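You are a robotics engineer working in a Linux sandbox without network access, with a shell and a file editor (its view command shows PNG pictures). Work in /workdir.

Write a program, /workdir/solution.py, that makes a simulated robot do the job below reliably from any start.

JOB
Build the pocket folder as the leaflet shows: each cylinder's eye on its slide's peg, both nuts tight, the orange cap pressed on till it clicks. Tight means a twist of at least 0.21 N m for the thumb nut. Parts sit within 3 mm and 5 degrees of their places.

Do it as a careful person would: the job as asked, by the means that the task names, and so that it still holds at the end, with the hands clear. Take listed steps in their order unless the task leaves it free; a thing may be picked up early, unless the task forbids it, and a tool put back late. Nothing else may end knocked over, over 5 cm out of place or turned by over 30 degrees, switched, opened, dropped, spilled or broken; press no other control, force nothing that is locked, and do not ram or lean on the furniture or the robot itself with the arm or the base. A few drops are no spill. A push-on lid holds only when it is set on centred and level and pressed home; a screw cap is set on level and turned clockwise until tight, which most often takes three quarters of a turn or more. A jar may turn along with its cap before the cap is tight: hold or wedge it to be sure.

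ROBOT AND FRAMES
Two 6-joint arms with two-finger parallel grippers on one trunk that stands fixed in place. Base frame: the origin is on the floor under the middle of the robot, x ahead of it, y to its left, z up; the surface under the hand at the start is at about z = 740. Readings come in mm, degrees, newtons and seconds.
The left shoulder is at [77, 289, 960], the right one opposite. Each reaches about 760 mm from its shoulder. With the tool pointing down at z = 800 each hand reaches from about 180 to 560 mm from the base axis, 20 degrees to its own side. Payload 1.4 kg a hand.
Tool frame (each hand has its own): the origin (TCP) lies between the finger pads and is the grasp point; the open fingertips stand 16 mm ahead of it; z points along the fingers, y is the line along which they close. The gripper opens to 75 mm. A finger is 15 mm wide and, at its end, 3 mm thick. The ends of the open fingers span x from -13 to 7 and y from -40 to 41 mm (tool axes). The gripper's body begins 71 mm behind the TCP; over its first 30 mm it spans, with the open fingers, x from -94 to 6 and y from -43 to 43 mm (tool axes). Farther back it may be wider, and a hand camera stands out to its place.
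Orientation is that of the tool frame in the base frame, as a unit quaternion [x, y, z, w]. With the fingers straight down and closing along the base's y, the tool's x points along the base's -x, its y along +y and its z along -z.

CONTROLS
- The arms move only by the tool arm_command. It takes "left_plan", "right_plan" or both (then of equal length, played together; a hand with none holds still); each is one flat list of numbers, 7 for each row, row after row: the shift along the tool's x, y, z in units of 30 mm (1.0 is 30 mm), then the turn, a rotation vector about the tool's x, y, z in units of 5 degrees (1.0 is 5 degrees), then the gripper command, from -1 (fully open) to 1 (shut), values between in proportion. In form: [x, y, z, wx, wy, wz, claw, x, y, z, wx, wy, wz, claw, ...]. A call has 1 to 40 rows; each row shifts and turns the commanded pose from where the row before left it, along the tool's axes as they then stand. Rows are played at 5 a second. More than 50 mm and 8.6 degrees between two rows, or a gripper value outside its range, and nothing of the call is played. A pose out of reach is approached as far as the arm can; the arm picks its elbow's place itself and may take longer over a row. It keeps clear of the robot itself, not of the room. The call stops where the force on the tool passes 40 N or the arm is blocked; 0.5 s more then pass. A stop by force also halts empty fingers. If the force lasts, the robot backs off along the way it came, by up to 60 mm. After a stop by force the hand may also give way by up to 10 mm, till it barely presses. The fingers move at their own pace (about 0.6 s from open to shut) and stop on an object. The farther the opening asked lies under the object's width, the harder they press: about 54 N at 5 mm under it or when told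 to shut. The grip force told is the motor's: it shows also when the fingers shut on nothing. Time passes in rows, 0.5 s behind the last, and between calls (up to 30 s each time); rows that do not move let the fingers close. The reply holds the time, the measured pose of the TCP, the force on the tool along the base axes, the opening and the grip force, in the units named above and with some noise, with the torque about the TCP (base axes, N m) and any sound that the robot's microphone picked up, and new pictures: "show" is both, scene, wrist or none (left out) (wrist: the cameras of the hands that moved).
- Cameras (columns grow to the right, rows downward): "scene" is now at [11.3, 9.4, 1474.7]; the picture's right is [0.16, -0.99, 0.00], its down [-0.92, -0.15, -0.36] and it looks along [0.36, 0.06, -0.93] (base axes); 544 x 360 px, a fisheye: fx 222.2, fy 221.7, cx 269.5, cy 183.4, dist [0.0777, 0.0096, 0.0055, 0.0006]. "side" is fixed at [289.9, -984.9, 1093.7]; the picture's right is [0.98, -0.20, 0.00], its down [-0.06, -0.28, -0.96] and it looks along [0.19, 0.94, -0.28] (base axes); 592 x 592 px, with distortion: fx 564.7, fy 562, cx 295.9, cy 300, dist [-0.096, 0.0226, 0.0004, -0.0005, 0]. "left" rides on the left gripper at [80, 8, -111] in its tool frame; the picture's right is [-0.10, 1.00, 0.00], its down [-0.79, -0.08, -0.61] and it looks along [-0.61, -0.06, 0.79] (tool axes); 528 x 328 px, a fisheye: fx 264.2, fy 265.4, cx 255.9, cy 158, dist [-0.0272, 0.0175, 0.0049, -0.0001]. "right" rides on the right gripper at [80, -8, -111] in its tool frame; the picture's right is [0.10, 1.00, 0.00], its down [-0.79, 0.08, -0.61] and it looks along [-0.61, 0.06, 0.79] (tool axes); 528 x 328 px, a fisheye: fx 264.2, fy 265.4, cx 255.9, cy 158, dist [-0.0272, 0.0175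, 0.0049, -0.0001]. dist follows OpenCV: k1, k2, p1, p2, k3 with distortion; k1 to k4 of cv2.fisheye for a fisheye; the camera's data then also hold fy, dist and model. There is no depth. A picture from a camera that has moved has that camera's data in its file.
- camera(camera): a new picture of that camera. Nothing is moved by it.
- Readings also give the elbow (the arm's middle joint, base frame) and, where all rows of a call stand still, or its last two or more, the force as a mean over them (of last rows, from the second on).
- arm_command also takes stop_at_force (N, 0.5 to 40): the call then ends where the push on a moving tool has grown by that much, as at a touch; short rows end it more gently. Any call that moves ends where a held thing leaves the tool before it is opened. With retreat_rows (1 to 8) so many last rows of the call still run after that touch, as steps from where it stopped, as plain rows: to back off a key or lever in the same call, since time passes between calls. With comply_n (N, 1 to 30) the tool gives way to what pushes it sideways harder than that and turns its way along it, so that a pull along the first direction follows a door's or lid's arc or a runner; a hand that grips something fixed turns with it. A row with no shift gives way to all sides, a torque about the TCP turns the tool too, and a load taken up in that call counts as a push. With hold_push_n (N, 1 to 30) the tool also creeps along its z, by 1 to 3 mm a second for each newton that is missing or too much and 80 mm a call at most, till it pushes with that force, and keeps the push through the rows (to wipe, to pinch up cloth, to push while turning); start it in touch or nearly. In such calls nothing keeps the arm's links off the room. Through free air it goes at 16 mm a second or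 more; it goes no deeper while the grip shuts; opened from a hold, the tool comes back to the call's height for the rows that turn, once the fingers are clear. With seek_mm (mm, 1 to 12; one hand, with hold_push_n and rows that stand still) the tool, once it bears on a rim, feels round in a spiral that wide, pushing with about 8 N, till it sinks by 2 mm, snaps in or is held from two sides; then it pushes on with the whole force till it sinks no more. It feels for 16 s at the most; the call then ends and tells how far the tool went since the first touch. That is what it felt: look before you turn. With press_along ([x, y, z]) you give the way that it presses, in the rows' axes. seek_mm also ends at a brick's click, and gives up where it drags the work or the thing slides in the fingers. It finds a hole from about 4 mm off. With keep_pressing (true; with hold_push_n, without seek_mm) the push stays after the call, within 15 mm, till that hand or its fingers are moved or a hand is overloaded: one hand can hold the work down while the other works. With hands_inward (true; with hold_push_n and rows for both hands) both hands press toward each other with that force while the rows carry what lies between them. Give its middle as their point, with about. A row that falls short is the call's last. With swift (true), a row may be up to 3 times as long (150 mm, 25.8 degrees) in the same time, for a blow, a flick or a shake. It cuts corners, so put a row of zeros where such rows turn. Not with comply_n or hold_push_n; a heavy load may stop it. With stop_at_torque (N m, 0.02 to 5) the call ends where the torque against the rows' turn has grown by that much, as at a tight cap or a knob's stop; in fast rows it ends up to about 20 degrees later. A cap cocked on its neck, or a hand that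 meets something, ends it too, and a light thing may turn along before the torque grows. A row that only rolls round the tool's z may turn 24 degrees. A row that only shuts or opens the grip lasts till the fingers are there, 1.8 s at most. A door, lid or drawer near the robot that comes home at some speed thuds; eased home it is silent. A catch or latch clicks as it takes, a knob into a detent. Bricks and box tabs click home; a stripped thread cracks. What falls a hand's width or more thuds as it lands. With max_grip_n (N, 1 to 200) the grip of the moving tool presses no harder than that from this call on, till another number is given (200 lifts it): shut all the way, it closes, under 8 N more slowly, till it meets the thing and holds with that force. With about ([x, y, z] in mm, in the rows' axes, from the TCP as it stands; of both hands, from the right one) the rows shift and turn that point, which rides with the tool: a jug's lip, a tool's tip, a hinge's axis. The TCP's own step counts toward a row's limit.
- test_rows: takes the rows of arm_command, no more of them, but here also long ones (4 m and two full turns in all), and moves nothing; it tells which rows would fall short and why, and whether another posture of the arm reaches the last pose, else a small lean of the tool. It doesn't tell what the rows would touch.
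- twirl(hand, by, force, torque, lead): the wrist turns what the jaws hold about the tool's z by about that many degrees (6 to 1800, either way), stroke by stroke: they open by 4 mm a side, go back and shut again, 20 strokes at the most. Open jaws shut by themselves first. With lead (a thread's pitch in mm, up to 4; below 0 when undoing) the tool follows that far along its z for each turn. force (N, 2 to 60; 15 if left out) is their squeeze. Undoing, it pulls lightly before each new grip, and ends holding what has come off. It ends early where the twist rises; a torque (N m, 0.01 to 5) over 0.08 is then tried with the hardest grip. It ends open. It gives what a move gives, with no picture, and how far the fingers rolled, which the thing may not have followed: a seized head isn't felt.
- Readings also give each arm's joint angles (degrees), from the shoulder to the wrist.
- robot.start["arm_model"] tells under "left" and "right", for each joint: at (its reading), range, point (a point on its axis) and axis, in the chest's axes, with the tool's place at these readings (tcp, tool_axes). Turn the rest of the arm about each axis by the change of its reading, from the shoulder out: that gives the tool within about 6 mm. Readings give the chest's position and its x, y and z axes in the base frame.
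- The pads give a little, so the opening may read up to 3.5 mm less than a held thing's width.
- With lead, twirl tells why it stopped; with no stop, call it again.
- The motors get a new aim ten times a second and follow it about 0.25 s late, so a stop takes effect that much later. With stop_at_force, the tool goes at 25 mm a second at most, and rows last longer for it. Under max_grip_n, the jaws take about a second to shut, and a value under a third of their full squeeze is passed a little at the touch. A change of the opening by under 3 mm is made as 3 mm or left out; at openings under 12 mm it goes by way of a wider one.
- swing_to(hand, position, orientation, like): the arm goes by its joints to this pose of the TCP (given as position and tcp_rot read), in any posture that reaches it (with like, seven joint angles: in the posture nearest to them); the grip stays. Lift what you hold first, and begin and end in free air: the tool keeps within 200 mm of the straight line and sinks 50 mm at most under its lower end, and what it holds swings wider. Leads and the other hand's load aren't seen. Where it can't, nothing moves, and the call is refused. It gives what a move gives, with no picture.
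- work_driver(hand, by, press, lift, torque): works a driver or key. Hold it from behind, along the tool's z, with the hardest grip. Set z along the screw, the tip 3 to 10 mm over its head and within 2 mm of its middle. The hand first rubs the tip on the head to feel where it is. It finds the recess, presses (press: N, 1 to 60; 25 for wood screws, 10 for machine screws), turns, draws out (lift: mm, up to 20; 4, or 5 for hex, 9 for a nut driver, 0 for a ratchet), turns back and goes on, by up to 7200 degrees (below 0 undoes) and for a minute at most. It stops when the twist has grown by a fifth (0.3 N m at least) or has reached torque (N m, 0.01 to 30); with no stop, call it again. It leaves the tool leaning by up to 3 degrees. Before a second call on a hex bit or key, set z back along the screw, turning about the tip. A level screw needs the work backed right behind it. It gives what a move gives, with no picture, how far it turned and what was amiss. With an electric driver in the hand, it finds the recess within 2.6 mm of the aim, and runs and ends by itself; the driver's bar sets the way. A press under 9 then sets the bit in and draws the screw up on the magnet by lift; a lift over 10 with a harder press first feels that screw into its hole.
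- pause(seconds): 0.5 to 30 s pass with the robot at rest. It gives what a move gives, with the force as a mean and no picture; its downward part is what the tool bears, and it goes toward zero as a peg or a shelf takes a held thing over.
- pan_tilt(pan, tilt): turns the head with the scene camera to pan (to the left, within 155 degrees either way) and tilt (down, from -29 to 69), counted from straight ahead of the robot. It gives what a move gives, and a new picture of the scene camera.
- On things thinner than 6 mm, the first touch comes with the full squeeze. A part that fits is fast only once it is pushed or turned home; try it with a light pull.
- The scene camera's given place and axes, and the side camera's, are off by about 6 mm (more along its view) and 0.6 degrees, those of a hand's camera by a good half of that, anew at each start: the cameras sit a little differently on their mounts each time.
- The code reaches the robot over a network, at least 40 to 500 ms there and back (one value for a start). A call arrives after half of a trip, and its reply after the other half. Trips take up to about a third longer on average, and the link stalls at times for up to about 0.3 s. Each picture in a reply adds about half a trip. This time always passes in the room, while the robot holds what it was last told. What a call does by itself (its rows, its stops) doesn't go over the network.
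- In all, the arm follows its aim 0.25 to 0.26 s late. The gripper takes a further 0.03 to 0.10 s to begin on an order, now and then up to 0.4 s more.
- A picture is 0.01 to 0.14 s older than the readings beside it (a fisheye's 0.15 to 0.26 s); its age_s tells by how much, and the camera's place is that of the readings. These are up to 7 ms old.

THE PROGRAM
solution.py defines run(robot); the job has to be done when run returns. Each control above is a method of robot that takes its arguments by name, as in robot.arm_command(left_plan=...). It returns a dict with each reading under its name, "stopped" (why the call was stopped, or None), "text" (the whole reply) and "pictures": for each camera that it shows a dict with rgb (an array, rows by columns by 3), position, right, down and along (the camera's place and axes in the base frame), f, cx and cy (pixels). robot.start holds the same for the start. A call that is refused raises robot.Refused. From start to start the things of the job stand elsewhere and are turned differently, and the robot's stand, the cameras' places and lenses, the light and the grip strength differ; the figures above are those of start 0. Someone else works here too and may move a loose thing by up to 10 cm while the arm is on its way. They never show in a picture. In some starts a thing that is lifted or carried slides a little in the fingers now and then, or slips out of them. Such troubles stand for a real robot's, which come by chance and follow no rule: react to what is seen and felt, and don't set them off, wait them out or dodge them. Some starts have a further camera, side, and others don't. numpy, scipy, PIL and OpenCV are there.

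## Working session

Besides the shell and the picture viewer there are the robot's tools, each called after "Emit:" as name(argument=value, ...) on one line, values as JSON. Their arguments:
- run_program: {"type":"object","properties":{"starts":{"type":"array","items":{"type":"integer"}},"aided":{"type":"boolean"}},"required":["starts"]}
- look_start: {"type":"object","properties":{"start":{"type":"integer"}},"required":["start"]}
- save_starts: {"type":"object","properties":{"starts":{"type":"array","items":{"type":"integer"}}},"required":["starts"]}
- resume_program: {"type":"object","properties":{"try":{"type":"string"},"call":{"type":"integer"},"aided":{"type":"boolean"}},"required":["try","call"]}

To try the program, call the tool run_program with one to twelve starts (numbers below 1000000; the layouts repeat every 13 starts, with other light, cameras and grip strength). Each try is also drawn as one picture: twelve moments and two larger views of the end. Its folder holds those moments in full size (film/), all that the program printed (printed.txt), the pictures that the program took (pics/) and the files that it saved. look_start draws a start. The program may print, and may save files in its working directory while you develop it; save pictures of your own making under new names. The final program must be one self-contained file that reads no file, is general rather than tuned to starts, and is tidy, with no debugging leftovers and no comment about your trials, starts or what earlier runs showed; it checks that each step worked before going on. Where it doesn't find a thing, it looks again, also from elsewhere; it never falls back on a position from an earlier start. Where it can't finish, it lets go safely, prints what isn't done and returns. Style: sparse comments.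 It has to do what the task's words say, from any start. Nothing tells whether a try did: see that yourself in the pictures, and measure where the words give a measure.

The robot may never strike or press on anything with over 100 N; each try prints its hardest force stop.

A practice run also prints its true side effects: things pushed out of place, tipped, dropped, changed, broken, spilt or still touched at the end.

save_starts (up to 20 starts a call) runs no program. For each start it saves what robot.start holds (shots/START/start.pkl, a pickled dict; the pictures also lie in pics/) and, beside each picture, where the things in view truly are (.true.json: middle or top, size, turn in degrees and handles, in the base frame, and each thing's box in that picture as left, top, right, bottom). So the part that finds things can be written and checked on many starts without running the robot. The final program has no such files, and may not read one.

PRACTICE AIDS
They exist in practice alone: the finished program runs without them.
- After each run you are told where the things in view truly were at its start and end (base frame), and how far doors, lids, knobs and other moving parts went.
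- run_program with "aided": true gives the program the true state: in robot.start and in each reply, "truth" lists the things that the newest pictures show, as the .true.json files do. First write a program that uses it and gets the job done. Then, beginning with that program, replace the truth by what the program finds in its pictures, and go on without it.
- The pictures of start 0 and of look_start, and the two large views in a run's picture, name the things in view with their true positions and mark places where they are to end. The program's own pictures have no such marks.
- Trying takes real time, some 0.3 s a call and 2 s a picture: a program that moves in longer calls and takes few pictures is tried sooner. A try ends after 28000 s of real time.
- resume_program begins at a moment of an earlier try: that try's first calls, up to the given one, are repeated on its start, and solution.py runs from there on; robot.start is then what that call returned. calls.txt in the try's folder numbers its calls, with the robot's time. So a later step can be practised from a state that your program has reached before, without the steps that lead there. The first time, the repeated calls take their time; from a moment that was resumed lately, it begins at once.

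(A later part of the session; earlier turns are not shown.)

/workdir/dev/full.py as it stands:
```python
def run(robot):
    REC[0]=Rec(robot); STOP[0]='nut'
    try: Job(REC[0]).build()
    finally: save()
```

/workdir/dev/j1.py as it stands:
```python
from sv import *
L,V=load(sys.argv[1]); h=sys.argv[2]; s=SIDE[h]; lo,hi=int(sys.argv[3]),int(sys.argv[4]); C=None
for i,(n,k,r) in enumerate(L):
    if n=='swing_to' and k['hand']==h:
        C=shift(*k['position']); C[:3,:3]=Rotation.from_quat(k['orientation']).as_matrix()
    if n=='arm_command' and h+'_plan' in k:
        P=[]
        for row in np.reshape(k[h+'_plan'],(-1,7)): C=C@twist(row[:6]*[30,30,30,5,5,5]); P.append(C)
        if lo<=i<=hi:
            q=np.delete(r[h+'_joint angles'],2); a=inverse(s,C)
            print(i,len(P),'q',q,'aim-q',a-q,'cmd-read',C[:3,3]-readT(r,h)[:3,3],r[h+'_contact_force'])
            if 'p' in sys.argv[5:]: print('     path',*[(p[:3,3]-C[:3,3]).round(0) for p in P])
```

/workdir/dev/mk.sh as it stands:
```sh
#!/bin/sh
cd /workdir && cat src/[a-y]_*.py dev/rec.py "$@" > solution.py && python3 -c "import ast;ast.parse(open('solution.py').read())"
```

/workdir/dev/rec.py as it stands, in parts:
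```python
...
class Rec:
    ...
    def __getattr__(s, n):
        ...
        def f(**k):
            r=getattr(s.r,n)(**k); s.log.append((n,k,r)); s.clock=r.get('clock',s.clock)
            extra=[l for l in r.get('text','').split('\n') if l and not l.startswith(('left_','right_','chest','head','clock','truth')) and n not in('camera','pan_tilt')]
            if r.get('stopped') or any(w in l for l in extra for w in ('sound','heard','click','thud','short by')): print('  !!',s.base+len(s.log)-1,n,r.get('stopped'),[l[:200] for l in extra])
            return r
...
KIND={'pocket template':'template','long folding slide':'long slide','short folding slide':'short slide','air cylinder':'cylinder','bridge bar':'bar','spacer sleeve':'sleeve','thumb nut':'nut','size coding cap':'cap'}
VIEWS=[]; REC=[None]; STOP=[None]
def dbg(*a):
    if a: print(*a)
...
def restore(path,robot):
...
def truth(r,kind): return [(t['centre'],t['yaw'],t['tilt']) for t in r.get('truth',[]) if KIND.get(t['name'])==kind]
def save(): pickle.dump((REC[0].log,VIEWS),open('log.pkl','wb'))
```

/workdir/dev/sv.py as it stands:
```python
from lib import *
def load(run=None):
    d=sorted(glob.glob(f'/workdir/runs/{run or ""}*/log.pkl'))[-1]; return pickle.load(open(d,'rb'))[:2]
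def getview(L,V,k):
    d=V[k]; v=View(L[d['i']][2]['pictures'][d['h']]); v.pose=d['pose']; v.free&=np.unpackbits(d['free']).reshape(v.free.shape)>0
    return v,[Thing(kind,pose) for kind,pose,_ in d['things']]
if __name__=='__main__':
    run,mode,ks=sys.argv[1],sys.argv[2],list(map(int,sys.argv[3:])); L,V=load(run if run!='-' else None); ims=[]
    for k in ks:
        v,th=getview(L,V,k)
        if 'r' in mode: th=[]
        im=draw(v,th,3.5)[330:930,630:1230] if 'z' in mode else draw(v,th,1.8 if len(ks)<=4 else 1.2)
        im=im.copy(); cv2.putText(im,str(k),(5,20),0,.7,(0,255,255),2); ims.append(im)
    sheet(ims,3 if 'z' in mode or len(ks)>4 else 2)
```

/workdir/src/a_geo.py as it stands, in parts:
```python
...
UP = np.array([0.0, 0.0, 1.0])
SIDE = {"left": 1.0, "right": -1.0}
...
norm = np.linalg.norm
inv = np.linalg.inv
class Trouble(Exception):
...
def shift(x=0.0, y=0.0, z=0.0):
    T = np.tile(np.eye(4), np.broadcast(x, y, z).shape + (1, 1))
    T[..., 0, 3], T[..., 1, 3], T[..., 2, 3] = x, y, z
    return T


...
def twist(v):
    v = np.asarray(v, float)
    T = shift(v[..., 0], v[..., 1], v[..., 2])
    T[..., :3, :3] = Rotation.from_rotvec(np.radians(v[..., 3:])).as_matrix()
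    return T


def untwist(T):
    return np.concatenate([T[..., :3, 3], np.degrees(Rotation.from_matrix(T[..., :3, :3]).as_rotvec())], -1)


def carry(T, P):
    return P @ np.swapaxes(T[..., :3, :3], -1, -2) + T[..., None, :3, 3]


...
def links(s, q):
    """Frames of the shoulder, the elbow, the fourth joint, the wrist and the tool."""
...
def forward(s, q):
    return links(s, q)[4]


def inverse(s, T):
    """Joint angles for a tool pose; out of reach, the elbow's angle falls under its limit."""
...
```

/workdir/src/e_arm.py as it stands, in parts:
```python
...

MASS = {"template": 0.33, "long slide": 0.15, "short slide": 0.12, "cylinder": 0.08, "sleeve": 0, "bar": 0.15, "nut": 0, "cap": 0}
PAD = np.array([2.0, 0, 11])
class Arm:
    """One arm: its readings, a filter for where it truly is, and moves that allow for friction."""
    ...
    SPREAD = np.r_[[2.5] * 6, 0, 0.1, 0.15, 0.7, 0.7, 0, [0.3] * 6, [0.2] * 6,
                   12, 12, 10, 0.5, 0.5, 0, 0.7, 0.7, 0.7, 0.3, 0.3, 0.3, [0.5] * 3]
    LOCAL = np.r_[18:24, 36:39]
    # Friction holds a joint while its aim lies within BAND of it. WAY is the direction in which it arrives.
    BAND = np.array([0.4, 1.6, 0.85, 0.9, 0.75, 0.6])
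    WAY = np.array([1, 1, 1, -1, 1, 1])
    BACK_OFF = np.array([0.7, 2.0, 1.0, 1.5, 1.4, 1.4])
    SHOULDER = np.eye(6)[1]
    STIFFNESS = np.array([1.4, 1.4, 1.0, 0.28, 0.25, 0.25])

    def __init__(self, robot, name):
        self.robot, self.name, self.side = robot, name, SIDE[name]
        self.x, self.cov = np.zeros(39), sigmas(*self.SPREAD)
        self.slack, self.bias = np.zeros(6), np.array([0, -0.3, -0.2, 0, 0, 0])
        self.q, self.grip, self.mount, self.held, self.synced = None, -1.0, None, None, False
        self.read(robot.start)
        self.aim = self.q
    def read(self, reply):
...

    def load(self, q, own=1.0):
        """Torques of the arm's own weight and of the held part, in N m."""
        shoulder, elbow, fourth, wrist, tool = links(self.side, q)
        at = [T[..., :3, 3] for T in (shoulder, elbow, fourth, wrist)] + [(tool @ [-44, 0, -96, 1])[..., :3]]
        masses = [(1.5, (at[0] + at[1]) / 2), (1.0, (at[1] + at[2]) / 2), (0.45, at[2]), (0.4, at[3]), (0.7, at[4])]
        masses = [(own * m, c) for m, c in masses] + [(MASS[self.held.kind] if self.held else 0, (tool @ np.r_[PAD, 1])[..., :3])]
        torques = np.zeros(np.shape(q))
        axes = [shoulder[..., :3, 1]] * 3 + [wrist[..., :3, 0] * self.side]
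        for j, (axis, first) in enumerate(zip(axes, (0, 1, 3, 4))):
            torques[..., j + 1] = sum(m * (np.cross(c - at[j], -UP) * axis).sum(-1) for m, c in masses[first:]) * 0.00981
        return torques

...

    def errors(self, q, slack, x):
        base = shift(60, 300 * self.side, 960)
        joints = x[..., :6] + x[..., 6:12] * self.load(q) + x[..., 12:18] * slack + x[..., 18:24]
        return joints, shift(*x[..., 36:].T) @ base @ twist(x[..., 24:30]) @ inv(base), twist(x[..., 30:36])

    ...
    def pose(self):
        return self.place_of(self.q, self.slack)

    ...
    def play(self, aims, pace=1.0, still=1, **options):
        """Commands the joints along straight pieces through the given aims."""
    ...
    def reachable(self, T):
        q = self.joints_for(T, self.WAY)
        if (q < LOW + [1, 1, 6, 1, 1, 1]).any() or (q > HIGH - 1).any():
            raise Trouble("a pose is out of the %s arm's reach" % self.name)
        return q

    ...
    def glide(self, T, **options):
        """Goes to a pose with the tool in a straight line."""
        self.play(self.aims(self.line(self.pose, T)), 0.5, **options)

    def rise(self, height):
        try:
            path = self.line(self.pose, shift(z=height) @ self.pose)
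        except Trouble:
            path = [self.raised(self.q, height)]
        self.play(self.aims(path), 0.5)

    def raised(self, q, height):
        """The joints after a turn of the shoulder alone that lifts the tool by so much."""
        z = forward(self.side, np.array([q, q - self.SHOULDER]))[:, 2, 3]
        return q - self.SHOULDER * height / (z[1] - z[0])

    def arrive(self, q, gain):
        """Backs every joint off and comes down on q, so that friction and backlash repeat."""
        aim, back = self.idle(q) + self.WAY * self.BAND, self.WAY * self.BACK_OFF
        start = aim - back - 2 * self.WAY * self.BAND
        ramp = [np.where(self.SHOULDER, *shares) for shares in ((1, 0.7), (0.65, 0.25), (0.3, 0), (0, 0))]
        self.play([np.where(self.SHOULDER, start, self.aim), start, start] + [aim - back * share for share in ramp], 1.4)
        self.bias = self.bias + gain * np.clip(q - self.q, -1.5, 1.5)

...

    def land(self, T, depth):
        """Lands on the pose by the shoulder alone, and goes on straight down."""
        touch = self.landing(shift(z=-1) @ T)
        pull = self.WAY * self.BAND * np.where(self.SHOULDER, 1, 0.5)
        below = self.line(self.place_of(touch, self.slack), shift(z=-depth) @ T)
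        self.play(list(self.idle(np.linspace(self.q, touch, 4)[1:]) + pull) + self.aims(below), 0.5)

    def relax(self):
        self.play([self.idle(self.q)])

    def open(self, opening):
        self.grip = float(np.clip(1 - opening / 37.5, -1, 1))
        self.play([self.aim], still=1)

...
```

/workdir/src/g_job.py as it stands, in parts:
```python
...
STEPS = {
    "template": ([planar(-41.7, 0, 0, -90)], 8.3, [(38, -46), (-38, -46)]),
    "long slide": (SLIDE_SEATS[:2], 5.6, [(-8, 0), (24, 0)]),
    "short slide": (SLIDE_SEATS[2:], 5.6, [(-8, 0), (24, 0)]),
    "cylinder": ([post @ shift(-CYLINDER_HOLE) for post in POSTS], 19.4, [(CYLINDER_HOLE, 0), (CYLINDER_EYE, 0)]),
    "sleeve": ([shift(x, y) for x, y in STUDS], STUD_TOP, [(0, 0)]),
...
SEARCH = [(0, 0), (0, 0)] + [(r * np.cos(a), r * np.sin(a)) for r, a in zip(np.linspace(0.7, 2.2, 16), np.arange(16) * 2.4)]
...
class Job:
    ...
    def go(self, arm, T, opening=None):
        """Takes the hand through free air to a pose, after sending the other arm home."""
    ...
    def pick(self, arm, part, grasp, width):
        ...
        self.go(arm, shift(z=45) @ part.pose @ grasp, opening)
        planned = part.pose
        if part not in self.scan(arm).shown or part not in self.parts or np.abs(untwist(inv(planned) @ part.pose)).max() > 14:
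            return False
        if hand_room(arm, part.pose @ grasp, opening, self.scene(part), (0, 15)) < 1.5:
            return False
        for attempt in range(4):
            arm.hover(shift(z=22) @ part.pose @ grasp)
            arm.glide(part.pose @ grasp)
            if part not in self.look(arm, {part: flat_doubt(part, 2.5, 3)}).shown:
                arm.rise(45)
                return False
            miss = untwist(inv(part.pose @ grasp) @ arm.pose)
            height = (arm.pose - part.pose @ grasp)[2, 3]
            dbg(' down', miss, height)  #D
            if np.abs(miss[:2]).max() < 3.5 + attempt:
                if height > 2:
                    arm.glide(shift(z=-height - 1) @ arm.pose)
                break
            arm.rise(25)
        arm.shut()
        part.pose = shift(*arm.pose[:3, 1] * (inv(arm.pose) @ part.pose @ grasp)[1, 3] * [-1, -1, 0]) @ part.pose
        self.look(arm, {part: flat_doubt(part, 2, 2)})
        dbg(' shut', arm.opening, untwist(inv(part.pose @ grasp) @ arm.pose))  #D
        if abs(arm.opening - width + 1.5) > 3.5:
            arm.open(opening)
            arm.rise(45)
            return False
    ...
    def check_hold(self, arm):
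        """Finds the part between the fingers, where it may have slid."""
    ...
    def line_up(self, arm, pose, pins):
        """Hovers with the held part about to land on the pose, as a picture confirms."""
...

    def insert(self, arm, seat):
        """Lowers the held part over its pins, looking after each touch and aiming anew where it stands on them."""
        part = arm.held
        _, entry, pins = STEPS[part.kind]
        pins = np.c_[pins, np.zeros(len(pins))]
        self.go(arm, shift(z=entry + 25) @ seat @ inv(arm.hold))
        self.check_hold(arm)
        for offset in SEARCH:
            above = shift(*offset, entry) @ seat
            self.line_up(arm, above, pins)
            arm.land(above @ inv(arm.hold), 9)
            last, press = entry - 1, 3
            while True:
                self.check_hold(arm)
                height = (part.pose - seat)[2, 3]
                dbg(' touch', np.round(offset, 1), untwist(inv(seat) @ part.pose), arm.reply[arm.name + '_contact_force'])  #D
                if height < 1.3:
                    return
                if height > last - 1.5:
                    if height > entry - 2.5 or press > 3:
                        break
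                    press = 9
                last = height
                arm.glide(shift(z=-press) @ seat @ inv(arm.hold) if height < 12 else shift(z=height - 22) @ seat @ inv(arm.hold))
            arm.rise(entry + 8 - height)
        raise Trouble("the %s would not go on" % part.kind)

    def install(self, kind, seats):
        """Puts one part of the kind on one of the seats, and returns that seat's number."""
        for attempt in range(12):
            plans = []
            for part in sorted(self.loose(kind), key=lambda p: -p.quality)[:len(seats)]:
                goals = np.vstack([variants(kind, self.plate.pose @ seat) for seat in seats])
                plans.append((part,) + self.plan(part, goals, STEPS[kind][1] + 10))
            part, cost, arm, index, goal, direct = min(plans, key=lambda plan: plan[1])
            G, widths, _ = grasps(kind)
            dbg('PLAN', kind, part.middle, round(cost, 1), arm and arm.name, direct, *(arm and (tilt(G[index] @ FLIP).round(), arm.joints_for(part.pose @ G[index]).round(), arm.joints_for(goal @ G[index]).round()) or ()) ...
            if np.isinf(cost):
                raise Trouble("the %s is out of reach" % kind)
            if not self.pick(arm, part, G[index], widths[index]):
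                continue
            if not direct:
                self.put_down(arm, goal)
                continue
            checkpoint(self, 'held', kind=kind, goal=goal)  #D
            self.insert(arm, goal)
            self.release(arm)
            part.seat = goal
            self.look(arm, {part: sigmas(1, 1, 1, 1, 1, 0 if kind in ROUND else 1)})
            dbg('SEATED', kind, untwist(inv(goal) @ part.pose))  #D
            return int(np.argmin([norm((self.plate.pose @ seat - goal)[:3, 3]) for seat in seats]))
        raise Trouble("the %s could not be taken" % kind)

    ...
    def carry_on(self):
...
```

```bash
cd /workdir; grep -n -A400 "CHECKPOINT 32" runs/017_start0/printed.txt | cut -d- -f2- | cut -c1-170 | head -n 150
```

```text
37:CHECKPOINT 32 before template 56s
PLAN template [354.75 273.17 750.  ] 2.1 left True 30.0 [ 16.  22. 136.  15. 118.  69.] [ 38.  60.  64.  35. 107.  33.]
   look 14 #34 60s l [ 2.6 -0.6 -0.9  0.  -0.1  0.3] pla:0.84/106 tem:0.93/172 sho:0.87/51 lon:0.84/11
 new sleeve [307.17 668.63 750.7 ] 0.35 []
   look 15 #37 65s l [-0.7 -0.5  1.   0.   0.1 -0.1] pla:0.67/44 tem:0.93/212
 down [ 0.74  1.03  1.72 -0.27 -0.06 -0.04] -1.8581297625854631
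   look 16 #39 66s l [-0.5  0.1  0.2 -0.1  0.  -0.1] pla:0.68/44 tem:0.94/182
 shut 16.0 [ 0.01 -0.15  1.88 -0.13 -0.19 -0.16]
CHECKPOINT 40 held template 69s
   look 17 #42 73s l [ 1.1 -1.5 -1.   0.  -0.3  0.2] pla:0.84/471 tem:0.93/182 [ 0.  -0.1  0.1  0.1 -0.1 -0. ]
    poise 2.2 [ 0.08  0.34  0.27 -0.75  0.24  0.15]
    poise 1.27 [-0.07 -0.09  0.03 -0.34 -0.15 -0.12]
    poise 0.75 [ 0.05  0.06  0.17 -0.28  0.15  0.19]
    poise 0.53 [ 0.04 -0.11  0.38 -0.23  0.08 -0.01]
   look 18 #47 83s l [ 0.7 -0.2  0.4  0.   0.2 -0. ] pla:0.83/509 tem:0.91/182 [-0.  -0.  -0.  -0.1  0.   0. ]
 lined 1.33 [ 1.29  3.62  9.62  0.66 -0.59  0.27]
    poise 1.31 [ 0.05 -0.27 -0.08 -0.2   0.12  0.13]
    poise 0.12 [-0.05  0.39 -0.24  0.29 -0.13  0.03]
   look 19 #50 88s l [-0.1 -0.1 -0.1  0.   0.  -0. ] pla:0.85/499 tem:0.91/183 [-0.   0.   0.   0.1  0.   0. ]
 lined 0.18 [ 2.94  3.29 11.99  1.24 -0.79  0.01]
   look 20 #52 90s l [-0.2  0.3  0.6 -0.1 -0.  -0.1] pla:0.87/529 tem:0.93/183 [-0.  -0.1 -0.  -0.1  0.   0. ]
 touch [0 0] [ 1.18  1.4   9.62  0.46 -0.22  0.1 ] [1.3, -1.2, 2.5]
    poise 0.16 [-0.02  0.01  0.04 -0.05 -0.13 -0.11]
   look 21 #55 94s l [-0.1  0.7 -0.  -0.1 -0.1 -0. ] pla:0.83/505 tem:0.91/182 [ 0. -0.  0.  0.  0.  0.]
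 lined 0.17 [ 2.44  3.05 10.56  0.95 -0.59  0.07]
   look 22 #57 96s l [-0.  -0.8 -0.   0.1  0.   0.1] pla:0.84/567 tem:0.86/175 [-0.1 -0.2  0.   0.  -0.   0. ]
 touch [0 0] [0.16 0.08 0.87 0.02 0.1  0.18] [1.9, -0.1, -0.5]
   look 23 #61 101s l [-0.6 -0.1 -0.6 -0.1 -0.  -0. ] pla:0.84/572 tem:0.92/143
SEATED template [ 0.2   0.23  0.59  0.25 -0.04  0.17]
CHECKPOINT 61 before long slide 101s
PLAN long slide [560.92 431.27 752.1 ] 3.8 left True 45.0 [ -7.  49.  96.   2. 119.  33.] [ 50.  68.  53.  29. 122.  38.]
   look 24 #64 108s l [-0.1 -0.5 -0.8  0.2 -0.1 -0. ] lon:0.90/119 lon:0.94/90
   look 25 #68 114s l [ 0.4  0.  -0.3  0.1 -0.   0.1] lon:0.88/113
 down [ 0.12 -0.11 -1.16 -0.06  0.2   0.3 ] 0.7351892699700784
   look 26 #70 116s l [ 0.   0.2 -0.   0.  -0.  -0. ] lon:0.86/98
 shut 42.1 [-0.22 -0.04 -1.12 -0.08  0.12  0.17]
CHECKPOINT 71 held long slide 119s
   look 27 #73 126s l [-0.8 -0.9 -1.7 -0.  -0.2  0.2] pla:0.79/488 lon:0.79/98 [ 0.  -0.1  0.  -0.   0.   0.1]
    poise 1.59 [-0.02 -0.13  0.63 -0.93  0.33 -0.05]
    poise 0.37 [ 0.06 -0.11  0.06 -0.01  0.12 -0.16]
   look 28 #76 130s l [ 1.2  1.5  2.8 -0.2  0.2 -0.2] pla:0.76/488 lon:0.82/99 [-0.1 -0.3  0.1 -0.1 -0.3  0. ]
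 lined 3.32 [ 1.05  4.88  9.98  0.49 -1.32  0.32]
    poise 0.24 [ 0.02  0.03 -0.11  0.17  0.07  0.24]
   look 29 #78 133s l [ 0.3 -1.  -0.2  0.1 -0.   0. ] pla:0.78/498 lon:0.83/99 [-0.  -0.4  0.2 -0.1 -0.2  0.2]
 lined 0.45 [ 1.95  1.35  8.04  0.33 -0.8   0.01]
   look 30 #80 135s l [ 0.2  0.1  0.2  0.1 -0.   0. ] pla:0.80/465 lon:0.88/89 [-0.1 -0.3  0.2  0.2  0.2 -0.4]
 touch [0 0] [-0.61 -0.59  1.29  0.28  0.3  -0.07] [-2.2, 4.3, 2.4]
   look 31 #84 140s l [-0.8  0.3 -0.4 -0.1 -0.  -0.1] pla:0.82/516 lon:0.83/108
SEATED long slide [-0.36 -0.33  0.62  0.45 -0.56 -0.19]
CHECKPOINT 84 before long slide 140s
PLAN long slide [751.67 343.25 752.1 ] 11.1 left False 55.0 [-3. 76. 50.  3. 93.  0.] [  4.  44. 116. -22. 124.  27.]
   look 32 #86 146s l [ 0.6 -0.  -0.7  0.2  0.   0. ] lon:0.91/117
   look 33 #89 150s l [-0.4  0.4 -0.7  0.2 -0.1  0.1] lon:0.83/111
 down [ 3.88 -1.9  -0.88  0.15  0.62  0.1 ] -2.6751328795315885
   look 34 #93 157s l [-0.3  0.8 -0.4  0.2 -0.  -0.1] lon:0.79/112
 down [-0.18 -1.36 -1.56  0.06  0.26 -0.28] 1.0478496266503043
   look 35 #95 159s l [ 0.1  0.1 -0.7  0.1 -0.   0. ] lon:0.81/105
 shut 21.1 [ 2.23  0.15 -3.27 -0.18  0.36 -0.22]
   look 36 #98 165s l [-0.  0.  0. -0. -0. -0.] lon:0.79/104 [ 0.3  0.1  0.2  0.1 -0.3  0.4]
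PLAN long slide [553.43 360.84 752.1 ] 1.3 left True 15.0 [ -7.  61.  62.  51.  77. -57.] [27. 57. 66. 46. 96. 24.]
   look 37 #107 182s l [-0.9  0.5  0.6  0.1 -0.1 -0.1] pla:0.82/162 sho:0.93/47 sho:0.92/81 lon:0.86/150
 new cylinder [353.25 -83.44 756.85] 0.58 [('cylinder', np.float64(0.5))]
   look 38 #111 189s l [-0.3 -0.9 -0.5  0.1  0.1 -0.3] pla:0.79/137 lon:0.89/152
 down [-0.92  1.57 -2.15 -0.25 -0.03 -0.4 ] 2.312479994568548
   look 39 #114 191s l [ 0.3  0.2 -0.1 -0.   0.1  0. ] pla:0.82/163 lon:0.88/129
 shut 42.1 [-2.2   0.24 -0.82 -0.51 -0.18  0.26]
CHECKPOINT 115 held long slide 194s
   look 40 #117 199s l [-0.7 -0.3  0.2 -0.1 -0.1  0.1] pla:0.85/453 lon:0.90/129 [-0.1 -0.1 -0.  -0.1 -0.3  0.5]
    poise 0.47 [-0.05  0.15  0.31 -0.16 -0.12  0.14]
    poise 0.73 [-0.08 -0.2   0.25 -0.12 -0.06 -0.05]
    poise 1.56 [ 0.13 -0.29  0.05 -0.32  0.07 -0.07]
    poise 1.1 [-0.05  0.03  0.25  0.01 -0.14 -0.19]
    poise 0.73 [ 0.08  0.04 -0.01 -0.1   0.15  0.12]
    poise 0.67 [-0.1   0.07  0.05  0.07 -0.11  0.05]
   look 41 #124 213s l [ 0.9  0.5  0.5  0.   0.1 -0.1] pla:0.85/446 lon:0.92/129 [ 0.   0.1  0.1  0.2  0.1 -0.1]
 lined 1.01 [-1.4  -4.47 10.32 -1.01  0.64 -0.07]
    poise 0.22 [-0.05 -0.02  0.18 -0.11 -0.12 -0.07]
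   look 42 #126 216s l [ 0.1 -0.1 -0.1  0.  -0.   0. ] pla:0.85/452 lon:0.90/129 [-0.1 -0.  -0.   0.   0.   0. ]
 lined 0.17 [-2.07 -3.43  9.74 -0.97  0.42  0.01]
   look 43 #128 217s l [-0.   0.1  0.2 -0.1  0.  -0. ] pla:0.83/495 lon:0.91/105 [ 0.   0.   0.1 -0.2  0.1 -0.3]
 touch [0 0] [-0.21 -0.46 -0.23 -0.26 -0.01 -0.23] [0.1, 0.3, 2.4]
   look 44 #132 222s l [-0.7 -0.2  0.1 -0.1 -0.1  0.1] pla:0.87/439 lon:0.87/140
SEATED long slide [ 0.23  0.11 -0.07  0.11  1.12 -0.04]
CHECKPOINT 132 before short slide 222s
PLAN short slide [356.28  68.53 752.1 ] 7.7 right True 30.0 [  48.   58.   68.   60.   60. -111.] [ 28.  69.  43.  46. 113.  46.]
   look 45 #135 234s r [-0.4 -0.6 -0.5  0.1  0.2  0.2] pla:0.86/48 sho:0.92/132 cyl:0.95/121
   look 46 #138 238s r [ 1.   0.2 -2.7  0.5  0.   0. ] pla:0.78/89 sho:0.94/117
 down [ 1.56 -1.57 -4.91  0.24  0.63 -0.15] 3.4766640384876837
   look 47 #141 240s r [-0.3  0.  -0.3  0.1  0.  -0. ] pla:0.78/93 sho:0.82/99
 shut 21.4 [ 4.87 -0.17  1.28  0.17  0.81 -0.1 ]
CHECKPOINT 142 held short slide 243s
   look 48 #144 251s r [-1.8 -0.8 -1.4  0.2 -0.   0. ] pla:0.84/366 sho:0.88/99 [ 0.3 -0.   0.1 -0.1 -0.8 -0.2]
    poise 1.84 [-0.19  0.75 -0.37  0.15 -0.07 -0.3 ]
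    poise 2.18 [ 0.02 -0.25 -1.09  0.31  0.11  0.1 ]
    poise 1.33 [-0.   -0.88  1.12 -0.54  0.1   0.05]
    poise 1.07 [ 0.08 -0.31  0.52 -0.53  0.    0.14]
    poise 0.61 [-0.06  0.35  0.24 -0.23  0.03  0.13]
   look 49 #150 263s r [-1.2  0.5  0.7 -0.  -0.1  0. ] pla:0.80/330 sho:0.89/99 [-0.2  0.  -0.   0.   0.2  0.1]
 lined 1.36 [ 2.86  2.54 13.5   0.96 -0.55  0.21]
    poise 0.63 [-0.02 -0.05  0.2  -0.04 -0.12 -0.13]
    poise 1.07 [-0.04 -0.36  0.13 -0.13  0.2   0.08]
    poise 0.33 [ 0.07  0.5  -0.66  0.41  0.13  0.  ]
   look 50 #154 271s r [ 0.5 -0.2 -0.  -0.   0.   0.1] pla:0.81/336 sho:0.91/99 [-0.2  0.   0.2 -0.2 -0.2 -0.2]
 lined 0.36 [ 1.85  3.28 10.47  0.89 -0.75 -0.17]
   look 51 #156 273s r [ 0.   0.1 -0.1 -0.  -0.   0. ] pla:0.78/341 sho:0.95/96 [-0.2  0.1  0.1 -0.1  0.1  0. ]
 touch [0 0] [ 0.34  0.51  3.32 -0.21 -0.26  0.23] [-0.4, -1.2, 3.9]
    poise 1.69 [0.03 0.35 0.19 0.24 0.16 0.2 ]
    poise 0.3 [ 0.01 -0.11  0.1  -0.09 -0.06  0.1 ]
   look 52 #160 280s r [-0.5 -0.2 -0.4  0.   0.  -0.2] pla:0.77/331 sho:0.96/99 [-0.  -0.1 -0.  -0.  -0.  -0. ]
 lined 0.87 [ 1.36  1.52  8.05  0.38 -0.51  0.14]
    poise 0.99 [ 0.06  0.25 -0.42  0.13 -0.06 -0.16]
    poise 0.77 [-0.12  0.13 -0.21  0.24 -0.17  0.06]
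    poise 0.56 [-0.03 -0.58  0.19 -0.28 -0.15 -0.07]
   look 53 #164 287s r [-0.  -0.1  0.7 -0.  -0.   0.1] pla:0.81/332 sho:0.93/99 [-0.1  0.  -0.  -0.   0.2 -0.1]
 lined 0.68 [ 1.22  0.7   3.82  0.23 -0.03 -0.23]
   look 54 #166 289s r [ 0.4  0.9 -0.4 -0.1  0.1  0.1] pla:0.75/328 sho:0.93/99 [-0.   0.   0.  -0.   0.1  0. ]
 touch [0 0] [ 2.47  2.02  6.32  0.48 -0.34 -0.31] [3.1, -0.2, 4.0]
    poise 1.27 [ 0.04  0.4  -0.47  0.03  0.14  0.03]
    poise 0.59 [-0.05 -0.53  1.28 -0.83 -0.13  0.02]
    poise 0.85 [-0.05 -0.65 -0.34  0.43 -0.03  0.03]
    poise 0.38 [-0.    0.24  0.22 -0.22 -0.14 -0.15]
   look 55 #172 300s r [-0.2 -0.5  0.2  0.   0.  -0. ] pla:0.75/332 sho:0.90/99 [ 0.1 -0.2 -0.1 -0.   0.4  0. ]
 lined 0.65 [ 2.73  2.89 11.55  0.9  -0.43 -0.1 ]
   look 56 #174 302s r [-0.   0.5  0.  -0.  -0.1  0.1] pla:0.74/327 sho:0.94/98 [-0.1  0.2  0.1 -0.  -0.   0.1]
 touch [0.7 0. ] [ 2.42  1.65  6.09  0.37 -0.09 -0.01] [-1.7, -1.8, 3.0]
    poise 2.11 [ 0.04  0.13 -0.33 -0.24  0.18  0.21]
    poise 0.99 [-0.01  0.25 -0.54  0.62 -0.06 -0.11]
    poise 0.55 [ 0.   -0.04 -0.1   0.04 -0.17 -0.18]
   look 57 #179 311s r [ 0.4  0.2  0.  -0.1  0.1 -0. ] pla:0.78/329 sho:0.91/99 [ 0.  -0.1 -0.  -0.  -0.1  0. ]
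 lined 0.62 [ 2.21  2.72  8.33  0.63 -0.76 -0.06]
   look 58 #181 313s r [-0.3  0.1  0.5 -0.  -0.2  0. ] pla:0.79/337 sho:0.94/98 [-0.1  0.1  0.   0.1  0.1  0.1]
 touch [-0.6  0.5] [ 1.11  1.91  5.89  0.36 -0.41 -0.1 ] [-12.8, -8.5, 3.6]
    poise 1.31 [ 0.03 -0.49  0.45 -0.04  0.07  0.03]
    poise 1.02 [-0.05  0.27  0.19  0.06 -0.07  0.04]
    poise 1.12 [-0.13  0.05  0.38 -0.13 -0.21 -0.1 ]
    poise 0.99 [-0.   -0.42  0.3  -0.24  0.27 -0.08]
    poise 1.28 [-0.03  0.5   0.1   0.21 -0.1   0.08]
    poise 0.46 [ 0.01  0.35 -0.38  0.31 -0.1   0.05]
   look 59 #189 329s r [ 0.1  0.2 -0.1 -0.   0.   0. ] pla:0.81/329 sho:0.92/99 [ 0.1 -0.1 -0.1 -0.   0.  -0.1]
 lined 0.55 [ 2.59  2.83 10.57  0.88 -0.77 -0.05]
   look 60 #191 331s r [-0.   0.4 -0.2 -0.   0.  -0. ] pla:0.75/336 sho:0.91/99 [ 0.   0.1  0.1 -0.   0.1  0.1]
 touch [ 0.1 -0.9] [ 1.68 -0.21  5.94  0.11 -0.22 -0.05] [-6.1, -4.1, 4.2]
    poise 0.33 [-0.06 -0.51  0.83 -0.72 -0.25 -0.2 ]
   look 61 #194 336s r [-0.3 -0.8 -0.1  0.1 -0.  -0. ] pla:0.76/330 sho:0.95/99 [ 0.1 -0.1 -0.1 -0.1 -0.1 -0.1]
 lined 0.63 [ 1.24  1.49  6.79  0.25 -0.47 -0.26]
   look 62 #196 338s r [ 0.   0.3 -0.1 -0.  -0.1  0. ] pla:0.77/343 sho:0.92/95 [-0.1  0.1  0.1 -0.   0.1  0. ]
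 touch [0.6 0.8] [ 0.14  0.63  3.49 -0.3  -0.17  0.21] [7.8, 5.7, 5.4]
    poise 0.63 [-0.   -0.2  -0.13 -0.03  0.12  0.1 ]
    poise 0.26 [ 0.04  0.58 -0.22  0.09  0.19 -0.1 ]
   look 63 #200 344s r [ 0.3 -0.2  0.4 -0.1  0.1  0. ] pla:0.82/337 sho:0.93/99 [ 0.2 -0.2 -0.2  0.1 -0.1  0.1]
```

```bash
cd /workdir; grep "touch" runs/017_start0/printed.txt | tail -n 22 | cut -c1-170; cd dev; python3 sv.py 017 z 86 89 92
```

```text
 touch [0 0] [ 1.18  1.4   9.62  0.46 -0.22  0.1 ] [1.3, -1.2, 2.5]
 touch [0 0] [0.16 0.08 0.87 0.02 0.1  0.18] [1.9, -0.1, -0.5]
 touch [0 0] [-0.61 -0.59  1.29  0.28  0.3  -0.07] [-2.2, 4.3, 2.4]
 touch [0 0] [-0.21 -0.46 -0.23 -0.26 -0.01 -0.23] [0.1, 0.3, 2.4]
 touch [0 0] [ 0.34  0.51  3.32 -0.21 -0.26  0.23] [-0.4, -1.2, 3.9]
 touch [0 0] [ 2.47  2.02  6.32  0.48 -0.34 -0.31] [3.1, -0.2, 4.0]
 touch [0.7 0. ] [ 2.42  1.65  6.09  0.37 -0.09 -0.01] [-1.7, -1.8, 3.0]
 touch [-0.6  0.5] [ 1.11  1.91  5.89  0.36 -0.41 -0.1 ] [-12.8, -8.5, 3.6]
 touch [ 0.1 -0.9] [ 1.68 -0.21  5.94  0.11 -0.22 -0.05] [-6.1, -4.1, 4.2]
 touch [0.6 0.8] [ 0.14  0.63  3.49 -0.3  -0.17  0.21] [7.8, 5.7, 5.4]
 touch [-1.1 -0.2] [-1.12 -0.33  3.45 -0.25 -0.46  0.22] [-8.6, -4.5, 3.5]
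 touch [ 1.  -0.6] [ 0.63 -0.41  4.18 -0.17 -0.09 -0.27] [-11.2, -6.8, 3.6]
 touch [-0.3  1.3] [-0.27  0.51  3.63 -0.31 -0.2  -0.18] [-10.5, -6.6, 2.6]
 touch [-0.6 -1.2] [ 0.68 -0.59  3.8   0.3  -0.17 -0.17] [-13.3, -7.6, 3.9]
 touch [1.4 0.5] [ 0.97  2.22  6.15  0.3  -0.48  0.06] [-4.3, -2.9, 3.8]
 touch [-1.5  0.6] [ 0.07  0.78  4.68 -0.02 -0.19 -0.41] [1.3, 0.0, 1.6]
 touch [ 0.7 -1.5] [ 2.99  0.63  6.12  0.34 -0.39 -0.02] [-2.9, -1.3, 2.3]
 touch [0.5 1.7] [ 1.03  3.49  5.97  0.15 -0.86 -0.13] [-1.0, -0.2, 4.1]
 touch [-1.6 -1. ] [-1.22 -0.43  3.57  0.03 -0.54 -0.05] [-7.2, -4.2, 3.2]
 touch [ 2.  -0.4] [ 2.96  1.98  6.09  0.42 -0.37  0.3 ] [-12.3, -7.9, 2.1]
 touch [-1.2  1.7] [-2.09  0.36  3.43 -0.31 -0.07 -0.28] [-4.1, -3.2, 3.6]
 touch [-0.3 -2.2] [ 2.23 -0.73  6.01  0.21 -0.22  0.18] [0.7, -0.2, 2.8]
```

View /workdir/v/a.png

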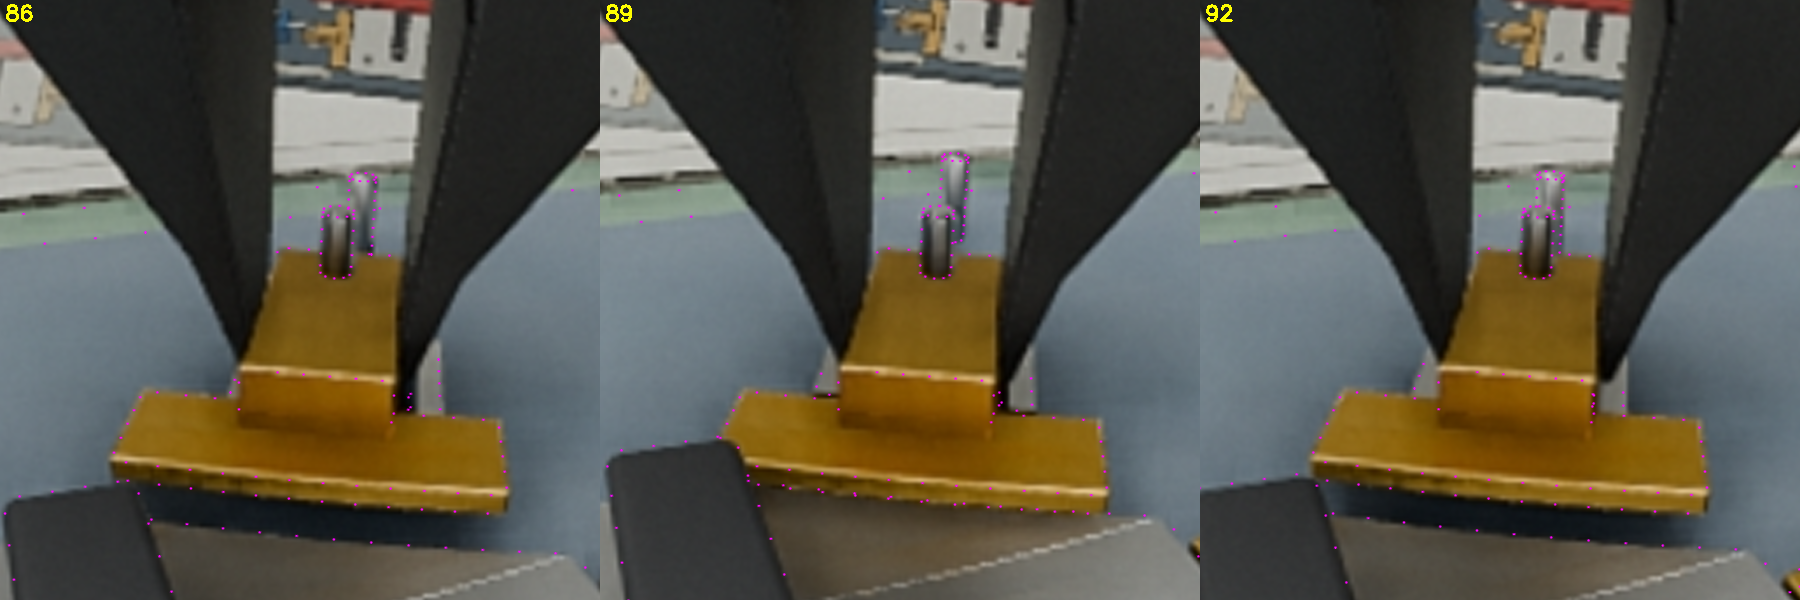

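```bash
cd /workdir/dev; python3 j1.py 017 right 161 182 | cut -c1-150; python3 - <<'E'
from sv import *
D=pickle.load(open('/workdir/runs/017_start0/cp_142.pkl','rb'))
h=D['arms'][1]['hold']; print(carry(inv(h),np.array([[7,10,16.],[-3,10,16]])), D['arms'][1]['bias'])
E
```

```text
161 9 q [ 28.1  69.7  39.7  48.7 111.4  46.8] aim-q [ 0.44  1.27 -0.44 -0.76  1.05  0.6 ] cmd-read [ 0.58  2.57 -8.86] [-0.4, -0.2, 2.3]
162 9 q [ 28.2  69.8  39.5  48.6 111.5  46.6] aim-q [ 0.39  1.4  -0.62 -0.54  0.9   0.65] cmd-read [ 0.52  1.64 -9.31] [0.9, -0.3, 0.7]
163 9 q [ 28.2  70.5  39.1  49.1 111.5  46.7] aim-q [ 0.33  0.76 -0.32 -0.92  0.81  0.58] cmd-read [ 2.2   3.12 -4.26] [-3.8, -3.7, 0.5]
165 6 q [ 28.1  70.8  39.5  48.1 111.7  46.8] aim-q [ 0.53  1.35  0.93 -1.96  0.67  0.31] cmd-read [ -1.47   2.58 -15.37] [3.1, -0.2, 4.0]
167 6 q [ 28.4  70.5  35.9  51.1 112.1  46.7] aim-q [ 0.13 -2.27  0.73 -0.75  0.27  0.4 ] cmd-read [ 4.88  3.61 19.29] [0.4, -1.0, -3.8]
168 8 q [ 28.1  69.4  40.3  48.4 111.5  46.5] aim-q [ 0.47  1.46 -0.96 -0.75  1.01  0.62] cmd-read [ 2.05  3.12 -8.06] [-4.1, -2.4, 1.8]
169 9 q [ 28.2  70.3  38.5  49.2 111.7  46.5] aim-q [ 0.4   0.92  0.42 -1.52  0.93  0.65] cmd-read [ 1.39  2.69 -8.96] [0.2, -1.4, 1.9]
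170 9 q [ 28.2  70.4  40.2  48.  111.6  46.5] aim-q [ 0.37  0.55 -0.63 -0.74  0.96  0.66] cmd-read [ 3.35  3.32 -0.73] [-12.2, -7.6, -0.2]
171 9 q [ 28.2  69.5  39.6  48.6 111.7  46.7] aim-q [ 0.35  1.12 -0.2  -1.13  0.85  0.47] cmd-read [ 1.65  3.03 -7.95] [-0.1, -1.1, 1.8]
173 6 q [ 28.2  70.7  39.9  47.9 111.7  46.6] aim-q [ 0.48  1.29  0.97 -2.38  1.03  0.54] cmd-read [ -0.17   2.88 -15.37] [-1.7, -1.8, 3.0]
175 6 q [ 28.3  70.4  36.7  50.7 111.9  46.7] aim-q [ 0.25 -2.42  0.37 -0.8   0.73  0.43] cmd-read [ 6.75  4.16 22.93] [-4.0, -1.8, -4.5]
176 8 q [ 28.3  68.9  41.6  47.9 111.8  46.6] aim-q [ 0.48  1.19 -0.73 -1.32  1.04  0.77] cmd-read [ 3.93  4.24 -5.28] [-5.3, -4.1, 1.2]
177 9 q [ 28.4  68.8  41.8  47.  112.   46.9] aim-q [ 0.42  1.4  -1.23 -0.64  1.    0.66] cmd-read [ 2.98  3.84 -5.6 ] [-9.0, -6.6, -0.5]
178 9 q [ 28.4  69.1  41.4  47.6 112.1  47. ] aim-q [ 0.41  1.22 -1.1  -0.93  0.86  0.5 ] cmd-read [ 3.4   4.55 -4.71] [-4.3, -4.0, -0.4]
180 6 q [ 28.4  70.   41.4  47.  112.   47. ] aim-q [ 0.36  1.83 -0.24 -1.66 -0.73  0.46] cmd-read [ -0.53   6.76 -15.6 ] [-12.8, -8.5, 3.6]
182 6 q [ 28.4  69.7  38.4  49.3 111.9  47. ] aim-q [ 0.35 -2.21 -0.46 -0.09 -0.43  0.45] cmd-read [ 5.46  8.74 24.35] [0.5, 0.3, -4.4]
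[[0.34 9.77 3.9 ]
 [9.07 9.78 8.77]] [ 0.11 -0.59 -0.52  0.29 -0.02  0.06]
```

```bash
cd /workdir/dev; cat > k1.py <<'E'
from sv import *
def jac(s,q):
    T=forward(s,q); Ts=forward(s,q+np.eye(6)*.01)
    return np.c_[(Ts[:,:3,3]-T[:3,3])/1000, Rotation.from_matrix(Ts[:,:3,:3]@T[:3,:3].T).as_rotvec()]/np.radians(.01)
for run in sys.argv[1:]:
  L,V=load(run)
  for h,s in SIDE.items():
    C=None; X=[];Y=[];Q=[]
    for i,(n,k,r) in enumerate(L):
        if n=='swing_to' and k['hand']==h:
            C=shift(*k['position']); C[:3,:3]=Rotation.from_quat(k['orientation']).as_matrix()
        if n=='arm_command' and h+'_plan' in k and C is not None:
            for row in np.reshape(k[h+'_plan'],(-1,7)): C=C@twist(row[:6]*[30,30,30,5,5,5])
            q=np.delete(r[h+'_joint angles'],2); a=inverse(s,C)
            X.append(a-q); Y.append(-jac(s,q)@np.r_[r[h+'_contact_force'],r[h+'_ft_torque']]); Q.append(q)
    X,Y=np.array(X),np.array(Y)
    if len(X)<10: continue
    for j in range(6):
        p=np.polyfit(X[:,j],Y[:,j],1); print(run,h,j+1,p.round(3),np.std(Y[:,j]-np.polyval(p,X[:,j])).round(3),X[:,j].std().round(2))
E
python3 k1.py 017 014
```

```text
017 left 1 [0.71 0.06] 0.329 0.21
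017 left 2 [ 0.64 -0.27] 1.008 1.18
017 left 3 [ 1.31 -0.15] 0.916 0.78
017 left 4 [ 0.01 -0.18] 0.941 1.06
017 left 5 [ 0.02 -0.04] 0.17 0.71
017 left 6 [0.18 0.01] 0.111 0.48
017 right 1 [0.73 0.18] 0.429 0.17
017 right 2 [ 0.44 -0.49] 1.173 1.4
017 right 3 [ 0.61 -0.94] 1.363 0.97
017 right 4 [ 0.12 -0.6 ] 1.27 0.84
017 right 5 [ 0.  -0.1] 0.158 0.52
017 right 6 [ 0.35 -0.  ] 0.182 0.29
014 left 1 [0.53 0.07] 0.346 0.18
014 left 2 [0.91 0.1 ] 1.458 1.28
014 left 3 [ 1.61 -0.24] 1.118 0.86
014 left 4 [-0.3  -0.29] 1.104 1.23
014 left 5 [ 0.03 -0.04] 0.154 0.54
014 left 6 [ 0.13 -0.  ] 0.132 0.46
014 right 1 [0.99 0.02] 0.601 1.24
014 right 2 [0.71 0.32] 3.014 5.27
014 right 3 [0.36 0.91] 2.625 2.12
014 right 4 [ 0.07 -0.53] 1.011 2.52
014 right 5 [ 0.13 -0.03] 0.226 1.73
014 right 6 [-0.04  0.01] 0.205 1.0
```

```bash
cd /workdir; python3 - <<'E'
p='src/e_arm.py'; s=open(p).read()
s=s.replace("STIFFNESS = np.array([1.4, 1.4, 1.0, 0.28, 0.25, 0.25])","STIFFNESS = np.radians([80, 80, 80, 10, 10, 10])")
a=s.index('    def load(self, q'); b=s.index('    def errors(')
s=s[:a]+'''    def load(self, q, own=1.0, push=0.0):
        """Torques of the arm's own weight and of the held part, less those of a downward push, in N m."""
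        shoulder, elbow, fourth, wrist, tool = links(self.side, q)
        at = [T[..., :3, 3] for T in (shoulder, elbow, fourth, wrist)] + [(tool @ [-44, 0, -96, 1])[..., :3]]
        weights = [(14.7, (at[0] + at[1]) / 2), (9.8, (at[1] + at[2]) / 2), (4.4, at[2]), (3.9, at[3]), (6.9, at[4])]
        weights = [(own * w, c) for w, c in weights]
        weights.append(((WEIGHT[self.held.kind] if self.held else 0) - push, (tool @ np.r_[PAD, 1])[..., :3]))
        axes = [shoulder[..., :3, 1]] * 3 + [wrist[..., :3, 0] * self.side, tool[..., :3, 2] * -self.side]
        torques = np.zeros(np.shape(q))
        for j, (axis, pivot, first) in enumerate(zip(axes, at[:4] + [wrist[..., :3, 3]], (0, 1, 3, 4, 5))):
            torques[..., j + 1] = sum(w * (np.cross(c - pivot, -UP) * axis).sum(-1) for w, c in weights[first:]) / 1000
        return torques

    def idle(self, q, push=0.0):
        """The aim that leaves the joints in the middle of their friction while the tool pushes down."""
        return q + self.bias - self.load(q, 0, push) / self.STIFFNESS

'''+s[b:]
s=s.replace('''MASS = {"template": 0.33, "long slide": 0.15, "short slide": 0.12, "cylinder": 0.08, "sleeve": 0, "bar": 0.15, "nut": 0, "cap": 0}''',
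'''WEIGHT = {"template": 3.2, "long slide": 1.5, "short slide": 1.2, "cylinder": 0.8, "sleeve": 0, "bar": 1.4, "nut": 0, "cap": 0}''')
a=s.index('    def land(self'); b=s.index('    def relax(')
s=s[:a]+'''    def dip(self, depth):
        """Lowers the tool by the shoulder alone; tells whether it got so far."""
        goal, z = self.raised(self.q, -depth), self.pose[2, 3] - depth
        for extra in 0, 0.3, 0.6:
            self.play([self.idle(goal) + self.BAND * [0.4, 1, 0.6, 0.3, 0.4, 0.4] + extra * self.SHOULDER], 0.2)
            if self.pose[2, 3] < z + 1.5:
                return True
        return False

    def press(self, force):
        """Bears straight down on what the tool touches."""
        self.play([self.idle(self.q, force) + self.BAND * [0, 1, 0.6, 0, 0, 0]], 0.3)

'''+s[b:]
open(p,'w').write(s)

p='src/g_job.py'; s=open(p).read()
s=s.replace("            arm.glide(part.pose @ grasp)\n","            arm.glide(shift(z=1) @ part.pose @ grasp)\n")
s=s.replace('''            if np.abs(miss[:2]).max() < 3.5 + attempt:
                if height > 2:
                    arm.glide(shift(z=-height - 1) @ arm.pose)
                break
''','''            if np.abs(miss[:2]).max() < 3.5 + attempt and height > -2 - attempt:
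                if height > 1.5:
                    arm.dip(height - 0.5)
                break
''')
a=s.index('    def insert('); b=s.index('    def install(')
s=s[:a]+'''    def insert(self, arm, seat):
        """Lowers the held part over its pins, and aims anew while it stands on them."""
        part = arm.held
        _, entry, pins = STEPS[part.kind]
        pins = np.c_[pins, np.zeros(len(pins))]

        def height():
            return (arm.pose @ arm.hold - seat)[2, 3]

        self.go(arm, shift(z=entry + 28) @ seat @ inv(arm.hold))
        arm.arrive(arm.reachable(shift(z=entry + 16) @ seat @ inv(arm.hold)), 0.9)
        self.check_hold(arm)
        for offset in SEARCH:
            self.line_up(arm, shift(*offset, entry) @ seat, pins)
            if not arm.dip(height() - entry + 4):
                dbg(' stands', untwist(inv(seat) @ arm.pose @ arm.hold))  #D
                arm.press(5)
            last = entry + 1
            while 1 < height() < last - 3:
                last = height()
                dbg(' down', untwist(inv(seat) @ arm.pose @ arm.hold))  #D
                arm.glide(shift(z=max(last - 12, -2)) @ seat @ inv(arm.hold))
            arm.press(5)
            self.check_hold(arm)
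            dbg(' touch', np.round(offset, 1), untwist(inv(seat) @ part.pose), arm.reply[arm.name + '_contact_force'])  #D
            if height() < min(entry - 1.8, 6) and norm(carry(part.pose, pins) - carry(seat, pins) - [0, 0, height()], axis=1).max() < 3:
                return
            arm.relax()
            arm.rise(entry + 8 - height())
        raise Trouble("the %s would not go on" % part.kind)

'''+s[b:]
open(p,'w').write(s)
p='dev/rec.py'; s=open(p).read()
s=s.replace("r=getattr(s.r,n)(**k);","t0=time.time(); r=getattr(s.r,n)(**k); TIMES.append((n,time.time()-t0,r.get('clock',0)-s.clock,time.time()));").replace("STOP=[None]","STOP=[None]; TIMES=[]")
s=s.replace("def save(): pickle.dump((REC[0].log,VIEWS),open('log.pkl','wb'))","def save(): pickle.dump((REC[0].log,VIEWS,TIMES),open('log.pkl','wb'))")
open(p,'w').write(s)
E
cd dev; python3 - <<'E'
from lib import *
class F: start=pickle.load(open('/workdir/shots/0/start.pkl','rb'))
for h in SIDE:
    a=Arm(F,h); q=np.array([20,60,60,30,120,40.])
    P=lambda q:(forward(a.side,q)@np.r_[PAD,1])[...,2]
    print(a.load(q,0,-1), -(P(q+np.eye(6)*.01)-P(q))/np.radians(.01)/1000)
E
cd ..; dev/mk.sh dev/full.py
```

```text
[ 0.    0.56  0.33  0.09 -0.05  0.  ] [-0.    0.56  0.33  0.09 -0.05  0.  ]
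[ 0.    0.56  0.33  0.09 -0.05  0.  ] [-0.    0.56  0.33  0.09 -0.05  0.  ]
```

```bash
cd /workdir; cat > dev/res.sh <<'E'
#!/bin/sh
# res.sh RUN CALL [STOP]
cd /workdir; d=$(ls -d runs/$1*| head -n1)
cat > dev/_res.py <<F
def run(robot):
    job,k=restore('/workdir/$d/cp_$2.pkl',robot); STOP[0]='$3'
    try: job.carry_on()
    finally: save()
F
dev/mk.sh dev/_res.py; echo $d; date
E
chmod +x dev/res.sh; dev/res.sh 017 132 nut; sed -n '130,134p' runs/017_start0/calls.txt | cut -c1-150
```

```text
runs/017_start0
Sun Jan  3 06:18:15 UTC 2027
130 219.8 s arm_command
131 222.2 s arm_command
132 222.3 s camera
133 226.8 s arm_command
134 233.5 s arm_command
```

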